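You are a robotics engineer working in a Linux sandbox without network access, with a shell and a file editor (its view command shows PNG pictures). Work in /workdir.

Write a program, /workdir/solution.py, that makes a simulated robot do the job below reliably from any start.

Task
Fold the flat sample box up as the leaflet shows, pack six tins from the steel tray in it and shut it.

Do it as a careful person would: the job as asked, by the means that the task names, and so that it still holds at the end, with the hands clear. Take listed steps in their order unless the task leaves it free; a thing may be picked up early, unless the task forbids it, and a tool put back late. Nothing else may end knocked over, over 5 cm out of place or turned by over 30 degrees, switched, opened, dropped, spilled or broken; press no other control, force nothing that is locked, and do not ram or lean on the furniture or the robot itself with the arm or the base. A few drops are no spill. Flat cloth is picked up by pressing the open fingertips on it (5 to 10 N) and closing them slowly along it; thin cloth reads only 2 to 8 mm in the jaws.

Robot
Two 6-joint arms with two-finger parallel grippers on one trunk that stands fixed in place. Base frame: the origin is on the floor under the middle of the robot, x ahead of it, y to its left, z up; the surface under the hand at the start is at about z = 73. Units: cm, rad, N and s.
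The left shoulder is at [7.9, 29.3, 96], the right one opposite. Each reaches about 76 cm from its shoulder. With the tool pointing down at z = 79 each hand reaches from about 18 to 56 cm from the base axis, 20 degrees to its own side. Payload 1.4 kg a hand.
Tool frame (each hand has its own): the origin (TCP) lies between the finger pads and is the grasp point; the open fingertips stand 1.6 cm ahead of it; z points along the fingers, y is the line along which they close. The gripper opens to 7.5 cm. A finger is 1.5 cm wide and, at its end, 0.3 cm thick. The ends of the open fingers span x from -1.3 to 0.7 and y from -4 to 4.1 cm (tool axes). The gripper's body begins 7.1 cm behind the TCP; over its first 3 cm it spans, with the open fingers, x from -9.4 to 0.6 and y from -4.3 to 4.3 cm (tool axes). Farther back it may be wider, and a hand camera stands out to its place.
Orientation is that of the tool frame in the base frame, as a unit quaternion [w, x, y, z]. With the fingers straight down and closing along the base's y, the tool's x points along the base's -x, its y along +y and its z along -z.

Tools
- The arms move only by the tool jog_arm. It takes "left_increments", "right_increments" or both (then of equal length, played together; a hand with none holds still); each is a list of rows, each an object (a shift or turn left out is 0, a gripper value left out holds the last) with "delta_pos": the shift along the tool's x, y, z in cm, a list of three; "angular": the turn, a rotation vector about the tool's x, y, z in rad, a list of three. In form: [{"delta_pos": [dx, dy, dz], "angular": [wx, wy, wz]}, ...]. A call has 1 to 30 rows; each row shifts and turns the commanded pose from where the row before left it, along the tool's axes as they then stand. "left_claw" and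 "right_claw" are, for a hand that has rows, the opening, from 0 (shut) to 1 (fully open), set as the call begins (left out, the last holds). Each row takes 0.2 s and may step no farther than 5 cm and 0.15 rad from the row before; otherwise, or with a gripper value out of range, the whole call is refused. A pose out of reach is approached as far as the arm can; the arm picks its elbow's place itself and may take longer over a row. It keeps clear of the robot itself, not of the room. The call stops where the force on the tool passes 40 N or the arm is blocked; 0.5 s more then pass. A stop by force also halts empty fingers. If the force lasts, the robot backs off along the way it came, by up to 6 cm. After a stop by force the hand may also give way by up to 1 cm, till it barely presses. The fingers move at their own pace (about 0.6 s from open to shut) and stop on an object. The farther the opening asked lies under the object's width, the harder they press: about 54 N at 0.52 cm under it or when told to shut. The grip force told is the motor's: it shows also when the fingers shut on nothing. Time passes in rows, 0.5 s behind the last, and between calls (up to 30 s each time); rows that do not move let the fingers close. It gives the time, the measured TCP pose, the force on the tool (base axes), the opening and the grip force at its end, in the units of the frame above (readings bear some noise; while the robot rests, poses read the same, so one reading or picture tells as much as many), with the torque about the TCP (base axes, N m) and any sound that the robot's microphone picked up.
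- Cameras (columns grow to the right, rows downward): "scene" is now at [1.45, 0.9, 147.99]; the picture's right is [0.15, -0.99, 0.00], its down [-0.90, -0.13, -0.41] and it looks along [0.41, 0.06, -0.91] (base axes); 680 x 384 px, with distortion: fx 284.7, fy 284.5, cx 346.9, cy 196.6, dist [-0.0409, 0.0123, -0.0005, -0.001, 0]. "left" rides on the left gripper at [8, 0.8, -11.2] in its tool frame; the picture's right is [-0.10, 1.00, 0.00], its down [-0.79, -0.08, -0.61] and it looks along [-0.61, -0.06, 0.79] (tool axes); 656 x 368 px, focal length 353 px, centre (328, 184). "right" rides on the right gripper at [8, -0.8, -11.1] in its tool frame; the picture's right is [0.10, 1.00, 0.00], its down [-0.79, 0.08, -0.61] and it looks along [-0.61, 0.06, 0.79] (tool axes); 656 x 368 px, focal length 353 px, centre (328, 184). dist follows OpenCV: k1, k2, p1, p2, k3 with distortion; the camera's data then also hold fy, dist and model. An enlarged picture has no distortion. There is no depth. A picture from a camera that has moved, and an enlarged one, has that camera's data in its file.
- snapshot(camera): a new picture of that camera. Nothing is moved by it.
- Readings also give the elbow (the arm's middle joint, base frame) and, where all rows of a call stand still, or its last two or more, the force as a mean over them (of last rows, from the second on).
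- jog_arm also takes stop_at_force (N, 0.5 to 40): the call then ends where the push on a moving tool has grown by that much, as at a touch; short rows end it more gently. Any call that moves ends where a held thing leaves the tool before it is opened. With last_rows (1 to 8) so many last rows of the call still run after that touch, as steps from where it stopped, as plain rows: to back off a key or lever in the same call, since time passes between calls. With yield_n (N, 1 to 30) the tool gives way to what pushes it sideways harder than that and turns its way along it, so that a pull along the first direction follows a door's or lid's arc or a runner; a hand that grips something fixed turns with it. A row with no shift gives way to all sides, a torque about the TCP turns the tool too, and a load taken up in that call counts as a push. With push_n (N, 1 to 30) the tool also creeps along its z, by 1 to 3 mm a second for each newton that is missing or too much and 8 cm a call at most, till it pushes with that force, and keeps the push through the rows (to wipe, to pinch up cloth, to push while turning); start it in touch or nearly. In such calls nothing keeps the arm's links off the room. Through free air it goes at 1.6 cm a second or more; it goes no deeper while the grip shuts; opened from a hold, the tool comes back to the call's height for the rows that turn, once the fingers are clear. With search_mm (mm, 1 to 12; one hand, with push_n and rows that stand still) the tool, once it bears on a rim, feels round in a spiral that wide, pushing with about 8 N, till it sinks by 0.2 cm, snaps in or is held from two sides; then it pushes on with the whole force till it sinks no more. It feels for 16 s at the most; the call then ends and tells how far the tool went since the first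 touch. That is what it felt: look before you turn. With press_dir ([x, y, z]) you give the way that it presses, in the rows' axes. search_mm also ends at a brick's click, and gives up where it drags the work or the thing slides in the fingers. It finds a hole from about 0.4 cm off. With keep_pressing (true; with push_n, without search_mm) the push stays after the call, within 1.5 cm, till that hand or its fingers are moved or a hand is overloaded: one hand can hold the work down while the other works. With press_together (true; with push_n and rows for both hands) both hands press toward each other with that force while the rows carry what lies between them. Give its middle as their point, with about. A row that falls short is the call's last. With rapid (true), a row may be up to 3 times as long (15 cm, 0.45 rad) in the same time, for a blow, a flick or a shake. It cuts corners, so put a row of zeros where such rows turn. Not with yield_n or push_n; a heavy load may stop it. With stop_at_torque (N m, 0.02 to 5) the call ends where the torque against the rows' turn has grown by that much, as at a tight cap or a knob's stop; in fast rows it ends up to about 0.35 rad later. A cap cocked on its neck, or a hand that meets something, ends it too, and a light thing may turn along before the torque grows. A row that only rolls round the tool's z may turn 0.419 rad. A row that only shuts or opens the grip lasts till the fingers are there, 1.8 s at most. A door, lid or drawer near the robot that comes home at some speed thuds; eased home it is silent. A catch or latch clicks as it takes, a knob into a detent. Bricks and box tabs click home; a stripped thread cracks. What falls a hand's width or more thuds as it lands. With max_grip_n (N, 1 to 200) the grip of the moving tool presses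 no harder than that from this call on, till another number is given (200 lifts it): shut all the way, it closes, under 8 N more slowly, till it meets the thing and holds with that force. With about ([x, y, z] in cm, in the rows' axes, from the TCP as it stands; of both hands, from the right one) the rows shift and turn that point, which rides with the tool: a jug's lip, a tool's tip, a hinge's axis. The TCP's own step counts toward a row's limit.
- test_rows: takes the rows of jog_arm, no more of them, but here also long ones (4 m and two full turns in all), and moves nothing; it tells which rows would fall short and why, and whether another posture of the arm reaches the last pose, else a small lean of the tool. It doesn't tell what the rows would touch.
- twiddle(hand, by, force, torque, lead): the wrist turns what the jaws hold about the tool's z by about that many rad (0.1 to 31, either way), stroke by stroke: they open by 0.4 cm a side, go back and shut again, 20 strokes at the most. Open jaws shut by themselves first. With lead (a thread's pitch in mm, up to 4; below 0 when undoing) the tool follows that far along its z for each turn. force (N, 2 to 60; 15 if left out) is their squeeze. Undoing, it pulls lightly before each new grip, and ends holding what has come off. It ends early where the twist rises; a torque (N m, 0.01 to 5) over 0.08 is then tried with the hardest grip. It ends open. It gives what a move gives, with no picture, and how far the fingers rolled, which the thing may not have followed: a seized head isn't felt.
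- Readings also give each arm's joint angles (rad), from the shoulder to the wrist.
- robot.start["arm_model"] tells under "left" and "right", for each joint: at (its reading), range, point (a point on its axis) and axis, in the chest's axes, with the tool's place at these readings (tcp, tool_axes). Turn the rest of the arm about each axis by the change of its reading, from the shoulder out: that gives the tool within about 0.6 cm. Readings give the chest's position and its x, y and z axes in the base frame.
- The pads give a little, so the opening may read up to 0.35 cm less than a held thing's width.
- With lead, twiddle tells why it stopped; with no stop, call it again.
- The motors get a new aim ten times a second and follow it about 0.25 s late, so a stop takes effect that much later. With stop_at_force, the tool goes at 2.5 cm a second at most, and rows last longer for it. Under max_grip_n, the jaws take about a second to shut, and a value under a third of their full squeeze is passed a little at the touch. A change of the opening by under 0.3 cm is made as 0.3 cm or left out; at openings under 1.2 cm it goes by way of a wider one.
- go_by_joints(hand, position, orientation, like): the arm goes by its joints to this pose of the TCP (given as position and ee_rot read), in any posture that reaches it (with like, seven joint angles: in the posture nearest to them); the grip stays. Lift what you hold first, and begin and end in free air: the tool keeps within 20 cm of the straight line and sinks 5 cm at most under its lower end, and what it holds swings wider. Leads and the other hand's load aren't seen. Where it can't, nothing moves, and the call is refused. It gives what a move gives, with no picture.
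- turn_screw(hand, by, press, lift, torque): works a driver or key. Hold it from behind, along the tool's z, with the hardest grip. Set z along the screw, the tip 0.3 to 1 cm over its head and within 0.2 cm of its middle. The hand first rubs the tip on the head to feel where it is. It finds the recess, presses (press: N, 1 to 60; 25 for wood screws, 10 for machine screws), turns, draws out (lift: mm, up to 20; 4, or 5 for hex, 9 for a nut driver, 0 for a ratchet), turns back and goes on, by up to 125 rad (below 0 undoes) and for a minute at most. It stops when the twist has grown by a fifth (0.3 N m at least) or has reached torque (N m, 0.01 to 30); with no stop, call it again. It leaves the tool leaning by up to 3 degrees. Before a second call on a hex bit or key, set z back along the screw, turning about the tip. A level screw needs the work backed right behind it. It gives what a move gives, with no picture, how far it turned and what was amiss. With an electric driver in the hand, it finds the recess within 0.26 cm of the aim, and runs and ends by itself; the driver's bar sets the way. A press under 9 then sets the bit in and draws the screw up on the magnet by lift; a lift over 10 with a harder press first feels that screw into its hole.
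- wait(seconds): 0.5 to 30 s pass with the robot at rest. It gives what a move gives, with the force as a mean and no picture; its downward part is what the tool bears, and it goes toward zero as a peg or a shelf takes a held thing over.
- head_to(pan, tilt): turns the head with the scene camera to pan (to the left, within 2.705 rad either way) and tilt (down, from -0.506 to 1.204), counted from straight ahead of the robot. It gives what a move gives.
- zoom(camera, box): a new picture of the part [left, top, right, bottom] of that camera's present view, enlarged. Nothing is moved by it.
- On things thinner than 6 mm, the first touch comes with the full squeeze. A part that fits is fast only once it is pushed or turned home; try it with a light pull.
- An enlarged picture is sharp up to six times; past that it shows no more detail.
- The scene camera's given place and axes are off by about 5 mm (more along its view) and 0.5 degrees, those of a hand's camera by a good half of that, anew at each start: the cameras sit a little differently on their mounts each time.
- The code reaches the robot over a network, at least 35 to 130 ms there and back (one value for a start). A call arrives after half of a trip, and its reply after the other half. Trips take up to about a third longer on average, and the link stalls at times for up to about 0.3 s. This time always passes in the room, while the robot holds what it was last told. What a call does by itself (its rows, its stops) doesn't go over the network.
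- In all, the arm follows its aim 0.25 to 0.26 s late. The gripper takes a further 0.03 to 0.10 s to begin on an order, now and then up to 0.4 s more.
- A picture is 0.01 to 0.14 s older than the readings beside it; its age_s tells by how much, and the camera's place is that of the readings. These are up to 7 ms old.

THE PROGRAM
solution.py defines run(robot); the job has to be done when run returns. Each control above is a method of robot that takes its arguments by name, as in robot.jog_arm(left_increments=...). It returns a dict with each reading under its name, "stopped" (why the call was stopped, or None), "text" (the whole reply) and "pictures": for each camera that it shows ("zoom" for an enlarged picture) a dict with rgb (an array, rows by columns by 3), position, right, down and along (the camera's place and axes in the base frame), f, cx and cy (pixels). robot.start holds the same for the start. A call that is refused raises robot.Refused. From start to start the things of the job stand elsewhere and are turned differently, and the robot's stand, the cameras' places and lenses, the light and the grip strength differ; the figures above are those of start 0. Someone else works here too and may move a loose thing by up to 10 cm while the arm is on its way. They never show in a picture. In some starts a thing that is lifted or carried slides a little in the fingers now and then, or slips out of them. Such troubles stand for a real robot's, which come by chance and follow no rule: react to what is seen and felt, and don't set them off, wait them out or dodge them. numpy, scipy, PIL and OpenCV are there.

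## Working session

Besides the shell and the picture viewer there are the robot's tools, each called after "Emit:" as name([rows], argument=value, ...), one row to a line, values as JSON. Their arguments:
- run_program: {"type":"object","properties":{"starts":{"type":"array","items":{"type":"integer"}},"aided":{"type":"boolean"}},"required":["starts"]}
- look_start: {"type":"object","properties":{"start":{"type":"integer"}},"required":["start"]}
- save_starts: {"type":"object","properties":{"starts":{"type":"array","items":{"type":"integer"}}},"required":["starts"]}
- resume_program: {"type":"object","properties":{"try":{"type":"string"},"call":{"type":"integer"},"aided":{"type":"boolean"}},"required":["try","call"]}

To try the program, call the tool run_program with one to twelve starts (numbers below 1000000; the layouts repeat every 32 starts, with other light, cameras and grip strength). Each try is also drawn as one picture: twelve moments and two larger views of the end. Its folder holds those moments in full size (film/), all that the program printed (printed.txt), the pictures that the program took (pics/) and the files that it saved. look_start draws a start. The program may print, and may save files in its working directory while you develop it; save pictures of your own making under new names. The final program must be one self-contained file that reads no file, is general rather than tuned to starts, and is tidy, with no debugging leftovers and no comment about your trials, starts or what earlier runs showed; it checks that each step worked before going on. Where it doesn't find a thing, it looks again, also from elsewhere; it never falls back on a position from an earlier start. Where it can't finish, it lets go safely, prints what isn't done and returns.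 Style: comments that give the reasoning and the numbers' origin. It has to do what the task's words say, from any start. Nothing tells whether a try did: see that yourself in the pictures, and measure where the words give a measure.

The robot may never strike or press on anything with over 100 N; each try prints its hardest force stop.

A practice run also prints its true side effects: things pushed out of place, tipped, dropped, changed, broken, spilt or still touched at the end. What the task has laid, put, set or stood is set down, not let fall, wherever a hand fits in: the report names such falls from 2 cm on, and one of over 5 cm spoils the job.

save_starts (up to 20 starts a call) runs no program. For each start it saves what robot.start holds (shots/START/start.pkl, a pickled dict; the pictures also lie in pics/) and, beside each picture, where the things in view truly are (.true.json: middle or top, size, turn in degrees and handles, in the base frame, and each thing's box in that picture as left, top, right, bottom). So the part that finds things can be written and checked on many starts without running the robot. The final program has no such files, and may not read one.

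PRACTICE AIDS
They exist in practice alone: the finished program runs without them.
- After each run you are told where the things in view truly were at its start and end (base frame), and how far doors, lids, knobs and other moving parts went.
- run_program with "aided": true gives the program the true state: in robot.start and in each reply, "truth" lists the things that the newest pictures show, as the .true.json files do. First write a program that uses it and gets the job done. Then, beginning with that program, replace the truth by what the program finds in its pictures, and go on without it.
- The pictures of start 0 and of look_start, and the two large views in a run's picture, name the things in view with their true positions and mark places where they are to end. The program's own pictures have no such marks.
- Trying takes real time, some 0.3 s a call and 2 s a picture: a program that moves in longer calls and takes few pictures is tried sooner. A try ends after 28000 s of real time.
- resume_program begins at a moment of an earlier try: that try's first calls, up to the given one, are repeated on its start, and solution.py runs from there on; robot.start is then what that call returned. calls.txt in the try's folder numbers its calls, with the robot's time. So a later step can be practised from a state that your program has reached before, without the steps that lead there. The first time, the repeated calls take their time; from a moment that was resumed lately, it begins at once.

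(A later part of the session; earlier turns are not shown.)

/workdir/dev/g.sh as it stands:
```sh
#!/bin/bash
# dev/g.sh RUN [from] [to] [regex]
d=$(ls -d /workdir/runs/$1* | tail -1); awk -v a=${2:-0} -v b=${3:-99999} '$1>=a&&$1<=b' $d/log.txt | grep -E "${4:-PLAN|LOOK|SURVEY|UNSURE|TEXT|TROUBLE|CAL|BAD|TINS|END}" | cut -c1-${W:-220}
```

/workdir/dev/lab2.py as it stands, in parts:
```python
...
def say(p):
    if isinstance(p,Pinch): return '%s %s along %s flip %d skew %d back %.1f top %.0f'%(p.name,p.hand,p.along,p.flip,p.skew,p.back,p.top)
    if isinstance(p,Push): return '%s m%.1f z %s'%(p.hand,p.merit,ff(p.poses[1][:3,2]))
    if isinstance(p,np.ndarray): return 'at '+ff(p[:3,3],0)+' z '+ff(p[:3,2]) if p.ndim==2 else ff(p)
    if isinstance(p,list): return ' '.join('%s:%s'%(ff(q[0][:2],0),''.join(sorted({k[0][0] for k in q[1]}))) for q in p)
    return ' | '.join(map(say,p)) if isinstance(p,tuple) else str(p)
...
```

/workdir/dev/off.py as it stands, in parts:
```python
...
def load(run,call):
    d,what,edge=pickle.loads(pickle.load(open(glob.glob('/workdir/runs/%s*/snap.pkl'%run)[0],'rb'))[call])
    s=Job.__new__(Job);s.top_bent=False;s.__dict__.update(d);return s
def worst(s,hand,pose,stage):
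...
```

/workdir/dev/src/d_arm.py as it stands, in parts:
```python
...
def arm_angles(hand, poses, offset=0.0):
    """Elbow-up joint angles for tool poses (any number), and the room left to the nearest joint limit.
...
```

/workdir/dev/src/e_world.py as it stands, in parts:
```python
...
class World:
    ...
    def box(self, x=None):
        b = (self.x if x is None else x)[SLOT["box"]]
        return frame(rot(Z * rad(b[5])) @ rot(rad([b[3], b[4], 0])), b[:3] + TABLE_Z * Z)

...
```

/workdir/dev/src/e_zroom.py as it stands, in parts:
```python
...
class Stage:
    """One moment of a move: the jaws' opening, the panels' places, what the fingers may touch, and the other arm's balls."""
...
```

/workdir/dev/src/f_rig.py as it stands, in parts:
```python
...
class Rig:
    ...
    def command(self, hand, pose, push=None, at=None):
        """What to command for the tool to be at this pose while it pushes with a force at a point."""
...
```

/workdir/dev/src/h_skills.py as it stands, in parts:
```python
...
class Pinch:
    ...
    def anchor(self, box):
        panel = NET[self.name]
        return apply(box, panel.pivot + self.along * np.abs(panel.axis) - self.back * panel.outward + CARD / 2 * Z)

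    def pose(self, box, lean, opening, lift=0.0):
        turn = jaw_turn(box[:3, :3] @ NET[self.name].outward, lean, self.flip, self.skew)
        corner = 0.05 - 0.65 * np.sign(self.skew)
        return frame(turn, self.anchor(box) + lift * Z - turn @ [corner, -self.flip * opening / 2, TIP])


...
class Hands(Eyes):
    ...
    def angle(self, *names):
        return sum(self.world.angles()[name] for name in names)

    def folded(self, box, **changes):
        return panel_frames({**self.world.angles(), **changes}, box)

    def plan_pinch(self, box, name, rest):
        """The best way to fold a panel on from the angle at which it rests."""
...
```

```bash
cd /workdir; W=400 dev/g.sh 065_start0 498 560 . | sed -E 's/ tip / /; s/TEXT.*(row [0-9]+).*limit at ([0-9]+).*/STOP \1 \2/; s/ (front|rim|inner|far|near|farF|nearF|farB|nearB)=[-0-9\/]*//g' | grep -vE "TROUB|TINS| l " | cut -c1-125 | awk '$1<=513 || ($1>=534)'
```

```text
498 LOOK r 40/41 w4/284 s40 box 40.3,-20.1,8.3 39.7,-20.7,8.0
498 STEP folding the far wing in t=707 real=2026
498 PLAN far wing right along -21.3 flip 1 skew 0 back 3.0 top 52
499 r 9.7,-21.3,1.6 z -0.04,-0.00,-1.00 e -0.2,0.0,-0.1 F -5,2,-0 M 0.00,0.02,0.07 w 7.49 0
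500 check r 33/37 w1/160 s29 box 40.6,-20.1,8.6 39.7,-20.7,8.0
501 r 9.8,-21.4,0.7 z -0.04,-0.00,-1.00 e -0.2,-0.1,-0.0 F -1,-0,1 M 0.00,0.07,0.02 w 7.49 0
502 r 9.8,-21.5,-0.1 z -0.04,-0.00,-1.00 e -0.2,-0.1,0.0 F 2,-1,2 M -0.00,0.06,0.05 w 7.49 0
503 r 9.8,-21.5,-0.3 z -0.04,-0.00,-1.00 e -0.2,-0.1,0.2 F -7,3,6 M 0.01,0.15,0.03 w 7.49 0
504 r 9.8,-21.4,-0.4 z -0.04,-0.00,-1.00 e -0.2,-0.0,0.6 F -3,1,9 M -0.08,0.33,0.09 w 7.49 0
505 r 9.7,-21.6,-0.6 z -0.04,-0.01,-1.00 e -1.2,1.5,1.8 F 3,-2,23 M 0.02,0.72,0.04 w 7.49 0
506 r 9.9,-21.6,-0.6 z -0.05,-0.00,-1.00 e -1.3,1.6,1.9 F -9,3,23 M -0.20,-0.98,-0.20 w 7.42 0
507 r 9.9,-21.6,-0.6 z -0.05,-0.01,-1.00 e -1.2,1.5,1.9 F -3,1,23 M -0.26,-0.88,-0.12 w 7.42 0
508 r 9.8,-21.6,-0.6 z -0.05,-0.01,-1.00 e -1.2,1.5,1.8 F -1,-0,23 M -0.26,-0.45,-0.12 w 7.42 0
509 r 9.8,-21.7,-0.6 z -0.04,-0.01,-1.00 e -1.1,1.4,1.8 F 2,-2,23 M 0.01,0.88,0.03 w 7.49 0
510 r 9.8,-21.7,-0.6 z -0.04,-0.01,-1.00 e -1.2,1.4,1.7 F -4,2,23 M 0.02,0.64,-0.04 w 7.49 0
511 r 9.7,-21.7,-0.6 z -0.05,-0.01,-1.00 e -1.2,1.4,1.8 F 2,-1,22 M 0.08,0.77,0.00 w 7.24 13
512 r 8.1,-21.5,0.8 z 0.47,-0.01,-0.88 e 3.2,0.2,2.6 F -4,2,27 M -0.30,0.45,0.08 w 6.19 7
513 STOP row 1 40
513 r 8.8,-21.4,1.6 z 0.50,-0.00,-0.86 e 0.0,0.0,0.0 F 0,1,4 M 0.03,-0.07,-0.02 w 5.88 0
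534 r 8.5,-21.3,5.3 z 0.04,-0.01,-1.00 e -0.2,0.0,0.1 F 2,-0,1 M 0.04,0.03,0.04 w 7.49 0
535 check r 45/45 w0/249 s44 box 40.5,-20.1,7.4 39.9,-20.7,7.0 farW=52/54
536 r 8.3,-21.5,1.4 z 0.04,-0.00,-1.00 e -0.4,-0.3,0.3 F 1,0,1 M 0.04,0.05,-0.02 w 7.49 0
537 r 8.3,-21.5,0.4 z 0.04,-0.00,-1.00 e -0.4,-0.2,0.1 F -4,2,1 M 0.00,0.02,-0.05 w 7.49 0
538 r 8.3,-21.6,0.2 z 0.04,-0.00,-1.00 e -0.4,-0.2,0.4 F -2,1,5 M 0.01,0.07,-0.04 w 7.49 0
539 r 8.2,-21.6,0.1 z 0.03,-0.01,-1.00 e -0.4,-0.3,0.6 F -5,3,9 M 0.03,0.17,-0.04 w 7.49 0
540 r 8.2,-21.4,-0.1 z 0.03,-0.00,-1.00 e -0.5,-1.3,1.5 F -1,0,21 M -0.05,0.53,0.03 w 7.49 0
541 r 6.9,-21.4,-0.2 z 0.03,-0.01,-1.00 e 0.1,-1.6,1.6 F -2,0,22 M -0.04,0.21,0.02 w 5.0 5
542 STOP row 7 43
542 r 6.8,-21.7,1.6 z 0.60,-0.02,-0.80 e 0.0,0.0,0.0 F 0,1,5 M 0.04,-0.08,-0.02 w 4.93 2
543 r 7.6,-21.8,2.4 z 0.63,-0.01,-0.78 e 0.8,-0.0,0.6 F -1,3,11 M 0.09,0.22,-0.10 w 7.46 0
544 r 3.5,-21.4,5.0 z 0.55,0.00,-0.83 e -1.0,0.3,-1.0 F 3,-1,-3 M -0.02,-0.08,-0.01 w 7.49 0
545 r -11.7,-24.6,24.1 z -0.06,0.03,-1.00 e 0.2,0.0,-0.2 F 2,-1,-1 M 0.00,-0.04,0.05 w 7.49 0
546 r -11.9,-24.7,24.4 z -0.00,-0.01,-1.00 e -0.1,-0.0,-0.0 F 5,-3,2 M 0.01,0.02,0.01 w 7.49 0
548 SURVEY  205/206 w18/753 s193 r122 box 39.1,-19.2,-0.4 38.5,-19.8,-1.0 farW=57/56
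549 STEP folding the far wing in t=778 real=2165
549 PLAN far wing right along -21.3 flip -1 skew 0 back 4.6 top 172
550 r 8.3,-21.4,5.6 z 0.04,-0.00,-1.00 e 0.0,-0.1,0.2 F 0,0,1 M -0.03,0.05,-0.04 w 7.49 0
551 check r 46/46 w1/255 s45 box 39.1,-19.2,-0.2 38.5,-19.8,-1.0 farW=56/56
552 r 8.3,-21.6,1.2 z 0.04,-0.00,-1.00 e -0.0,-0.3,0.2 F 0,0,2 M 0.01,0.10,-0.00 w 7.49 0
553 r 8.4,-21.6,0.4 z 0.04,-0.00,-1.00 e -0.0,-0.3,0.1 F -1,0,2 M -0.00,0.05,-0.07 w 7.49 0
554 r 8.3,-21.6,0.2 z 0.04,-0.00,-1.00 e -0.0,-0.3,0.3 F -1,0,5 M 0.07,0.11,-0.06 w 7.49 0
555 r 8.3,-21.7,0.1 z 0.04,-0.01,-1.00 e -0.1,-0.4,0.5 F -4,3,11 M 0.03,0.27,-0.11 w 7.49 0
556 r 8.2,-21.5,-0.0 z 0.04,-0.00,-1.00 e -0.3,-1.4,1.2 F 3,2,20 M -0.05,0.68,-0.07 w 7.49 0
557 r 7.2,-21.5,0.0 z 0.04,-0.01,-1.00 e 0.3,-1.5,1.3 F 3,0,21 M 0.04,0.56,-0.05 w 5.42 1
558 r 5.5,-21.4,0.8 z 0.60,-0.01,-0.80 e 5.4,-2.0,3.6 F -4,3,28 M 0.08,0.31,-0.08 w 5.0 0
559 r 4.8,-21.4,0.2 z 0.60,-0.00,-0.80 e 6.5,-2.3,3.9 F -9,5,32 M -0.08,-0.28,0.02 w 3.46 0
560 r 4.6,-21.4,0.0 z 0.57,-0.00,-0.82 e 7.6,-2.6,4.0 F -8,5,32 M 0.05,-0.37,0.00 w 2.87 0
```

```bash
cd /workdir; cat dev/src/d_arm.py | sed -n 1,75p; cat > dev/t.py <<'EOF'
exec(open('/workdir/dev/off.py').read())
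for run,call,name in (('065_start30',533,'near wing'),('065_start30',556,'near wing')):
    s=load(run,call);box=s.world.box();p=s.plan_pinch(box,name,s.angle(name));print(say(p))
    for lean,op,_ in p.leaning+p.shutting:
        P=p.pose(box,lean,op);q,r=arm_angles(p.hand,P);C=s.command(p.hand,P,-22*Z,p.anchor(box));q2,r2=arm_angles(p.hand,C)
        print(round(lean),round(op,1),q.round(2),round(float(r),2),q2.round(2),round(float(r2),2),worst(s,p.hand,P,Stage(op,s.folded(box),('table','lid',name))))
EOF
python3 dev/t.py
```

```text
# ---------------------------------------------------------------- the arms
# Link sizes (cm) and joint ranges (rad) are those of robot.start["arm_model"].
# The left arm is the mirror image of the right one.
SIGN = {"left": -1, "right": 1}
SHOULDER_OUT, SHOULDER_Z, UPPER_ARM, FOREARM, FOREARM_BEND, WRIST_LINK = 2.0, 96.0, 26.4, 25.22, 0.2403, 7.39
WRIST_TO_TCP = np.array([4.41, 0.0, 16.63])
JOINT_LOW = np.array([-2.583, -1.536, 0.035, -1.536, 0.035, -2.059])
JOINT_HIGH = np.array([3.019, 2.059, 3.054, 1.536, 3.107, 2.059])


def arm_base(hand):
    return np.array([6.0, -30.0 * SIGN[hand], 0.0])


def arm_chain(hand, q):
    """The tool's pose for six joint angles, and each joint's point and axis."""
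    s = SIGN[hand]
    plane = rot(Z * s * q[0])
    out, across = plane[:, 0], plane[:, 1]
    points = [arm_base(hand), arm_base(hand) + SHOULDER_OUT * out + SHOULDER_Z * Z]
    for length, slope in ((UPPER_ARM, q[1]), (FOREARM, q[1] + q[2] - FOREARM_BEND), (WRIST_LINK, sum(q[1:4]))):
        points.append(points[-1] + length * (np.sin(slope) * out + np.cos(slope) * Z))
    wrist = plane @ rot(Y * sum(q[1:4])) @ rot(X * s * (q[4] - np.pi / 2))
    r = wrist @ rot(Z * s * q[5])
    joint_axes = [s * Z, across, across, across, s * wrist[:, 0], s * wrist[:, 2]]
    return frame(r, points[-1] + r @ WRIST_TO_TCP), np.array(points + points[-1:]), np.array(joint_axes)


def arm_angles(hand, poses, offset=0.0):
    """Elbow-up joint angles for tool poses (any number), and the room left to the nearest joint limit.

    The limits also hold for the joints' readings, which are less than the angles by the offset.
    """
    s = SIGN[hand]
    r = poses[..., :3, :3]
    wrist = poses[..., :3, 3] - r @ WRIST_TO_TCP - arm_base(hand)
    bearing = np.arctan2(wrist[..., 1], wrist[..., 0])
    c, n = np.cos(bearing)[..., None], np.sin(bearing)[..., None]
    out, across = c * r[..., 0, :] + n * r[..., 1, :], c * r[..., 1, :] - n * r[..., 0, :]
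    pitch = np.arctan2(out[..., 2], r[..., 2, 2]) % (2 * np.pi)
    far = np.hypot(wrist[..., 0], wrist[..., 1]) - SHOULDER_OUT - WRIST_LINK * np.sin(pitch)
    up = wrist[..., 2] - SHOULDER_Z - WRIST_LINK * np.cos(pitch)
    cosine = (far ** 2 + up ** 2 - UPPER_ARM ** 2 - FOREARM ** 2) / (2 * UPPER_ARM * FOREARM)
    bend = np.arccos(np.clip(cosine, -1, 1))
    lean = np.arctan2(far, up) - np.arctan2(FOREARM * np.sin(bend), UPPER_ARM + FOREARM * np.cos(bend))
    q = np.stack([s * bearing, lean, bend + FOREARM_BEND, pitch - lean - bend - FOREARM_BEND,
                  np.pi / 2 - s * np.arcsin(np.clip(across[..., 2], -1, 1)),
                  s * np.arctan2(across[..., 0], across[..., 1])], -1)
    room = np.minimum(q - JOINT_LOW - np.maximum(offset, 0), JOINT_HIGH + np.minimum(offset, 0) - q).min(-1)
    return q, np.minimum(room, np.where(cosine < 1, 0.5 * bend - 0.1, -0.1 - 3 * (cosine - 1)))


# The hand in its tool frame, from the robot's description and its outline in the
# hand cameras. A finger's cross sections: z, x from, x to, thickness.
FINGER = ((1.6, -0.6, 0.7, 0.28), (-1.4, -4.1, 0.7, 0.8), (-6.2, -9.4, 0.7, 2.5))
TIP, OPEN = 1.6, 7.5  # the fingertips' lead over the TCP, and the widest opening


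def box_corners(x, y, z):
    return np.array([[a, b, c] for a in x for b in y for c in z], float)


def finger_pieces(opening):
    """The corners of each finger's two convex halves."""
    pieces = []
    for side in (1, -1):
        rings = [box_corners((x0, x1), side * (opening / 2 + np.array([0, thick])), (z,)) for z, x0, x1, thick in FINGER]
        pieces += [np.vstack(rings[:2]), np.vstack(rings[1:])]
    return pieces


def hand_pieces(opening):
    half = max(4.6, opening / 2 + 2.6)
near wing right along -19.5 flip -1 skew 0 back 4.6 top 172
2 6.9 [-0.57  0.66  1.94  0.57  1.59  0.82] 0.75 [-0.59  0.67  1.99  0.47  1.67  0.8 ] 0.78 [(3.64, 'flap', [-4.3, -2.1, 1.0]), (3.86, 'near wing', [-7.6, -8.3, 0.0])]
17 5.1 [-0.47  0.84  1.6   0.94  1.75  0.94] 0.58 [-0.49  0.85  1.66  0.74  1.75  0.95] 0.61 [(3.4, 'flap', [-5.3, -3.1, 1.0]), (5.77, 'near back ear', [8.1, -12.4, 0.0])]
29 5.1 [-0.42  1.01  1.33  1.22  1.85  1.03] 0.31 [-0.44  1.02  1.38  0.96  1.81  1.05] 0.47 [(2.97, 'flap', [-5.3, -3.1, 1.0]), (5.6, 'lid', [-7.6, -8.3, 0.0])]
40 5.1 [-0.38  1.23  0.98  1.55  1.92  1.12] -0.01 [-0.4   1.24  1.03  1.22  1.86  1.16] 0.29 [(2.4, 'flap', [-6.4, -4.3, 1.0]), (3.58, 'thing', 'link')]
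40 3.7 [-0.38  1.27  0.92  1.57  1.92  1.13] -0.03 [-0.4   1.28  0.97  1.23  1.86  1.17] 0.27 [(2.4, 'flap', [-6.4, -4.3, 1.0]), (3.02, 'thing', 'link')]
37 3.1 [-0.38  1.22  1.    1.5   1.9   1.11] 0.04 [-0.4   1.23  1.04  1.17  1.84  1.14] 0.3 [(2.55, 'flap', [-5.3, -3.1, 1.0]), (3.71, 'thing', 'link')]
34 2.5 [-0.39  1.17  1.09  1.4   1.88  1.08] 0.13 [-0.41  1.18  1.14  1.09  1.82  1.12] 0.35 [(2.71, 'flap', [-5.3, -3.1, 1.0]), (4.08, 'far back ear', [8.1, -12.4, 0.0])]
27 2.1 [-0.41  1.04  1.29  1.21  1.83  1.03] 0.33 [-0.43  1.05  1.34  0.93  1.79  1.05] 0.45 [(3.04, 'flap', [-5.3, -3.1, 1.0]), (5.07, 'lid', [-7.6, -8.3, 0.0])]
14 1.8 [-0.47  0.85  1.6   0.88  1.71  0.94] 0.58 [-0.48  0.86  1.65  0.69  1.71  0.94] 0.61 [(3.48, 'flap', [-4.3, -2.1, 1.0]), (5.76, 'near back ear', [8.1, -12.4, 0.0])]
near wing right along -19.5 flip -1 skew 0 back 4.6 top 172
2 6.9 [-0.52  0.66  1.93  0.58  1.59  0.88] 0.74 [-0.54  0.67  1.99  0.48  1.67  0.86] 0.77 [(3.67, 'flap', [-4.3, -2.1, 1.0]), (3.91, 'near wing', [-7.6, -8.3, 0.0])]
17 5.1 [-0.43  0.85  1.58  0.96  1.74  0.99] 0.57 [-0.45  0.86  1.63  0.76  1.75  1.  ] 0.6 [(3.44, 'flap', [-5.3, -3.1, 1.0]), (5.6, 'near back ear', [8.1, -12.4, 0.0])]
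29 5.1 [-0.38  1.03  1.29  1.25  1.83  1.07] 0.28 [-0.4   1.04  1.34  0.99  1.8   1.1 ] 0.45 [(3.0, 'flap', [-5.3, -3.1, 1.0]), (5.63, 'lid', [-7.6, -8.3, 0.0])]
40 5.1 [-0.34  1.26  0.92  1.59  1.9   1.16] -0.05 [-0.36  1.27  0.97  1.26  1.85  1.2 ] 0.26 [(2.44, 'flap', [-6.4, -4.3, 1.0]), (2.66, 'thing', 'link')]
40 3.7 [-0.34  1.3   0.86  1.61  1.89  1.16] -0.08 [-0.36  1.31  0.9   1.27  1.84  1.2 ] 0.23 [(2.11, 'thing', 'link'), (2.44, 'flap', [-6.4, -4.3, 1.0])]
37 3.0 [-0.34  1.25  0.94  1.54  1.88  1.15] -0.0 [-0.36  1.26  0.98  1.21  1.83  1.18] 0.27 [(2.59, 'flap', [-5.3, -3.1, 1.0]), (2.8, 'thing', 'link')]
34 2.5 [-0.35  1.19  1.04  1.44  1.86  1.12] 0.09 [-0.37  1.2   1.09  1.13  1.81  1.16] 0.32 [(2.75, 'flap', [-5.3, -3.1, 1.0]), (3.81, 'thing', 'link')]
27 2.1 [-0.37  1.06  1.25  1.24  1.81  1.07] 0.3 [-0.39  1.07  1.3   0.96  1.78  1.1 ] 0.43 [(3.08, 'flap', [-5.3, -3.1, 1.0]), (5.11, 'lid', [-7.6, -8.3, 0.0])]
14 1.7 [-0.42  0.86  1.58  0.9   1.7   0.99] 0.57 [-0.44  0.87  1.63  0.7   1.71  0.99] 0.6 [(3.52, 'flap', [-4.3, -2.1, 1.0]), (5.51, 'near back ear', [8.1, -12.4, 0.0])]
```

```bash
cd /workdir; wc -l dev/src/*.py
```

```text
    63 dev/src/a_geom.py
   117 dev/src/b_card.py
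   144 dev/src/c_view.py
   104 dev/src/d_arm.py
   236 dev/src/e_world.py
   116 dev/src/e_yfind.py
   171 dev/src/e_zroom.py
   237 dev/src/f_rig.py
   195 dev/src/g_eyes.py
   638 dev/src/h_skills.py
   166 dev/src/i_tins.py
   197 dev/src/j_job.py
  2384 total
```

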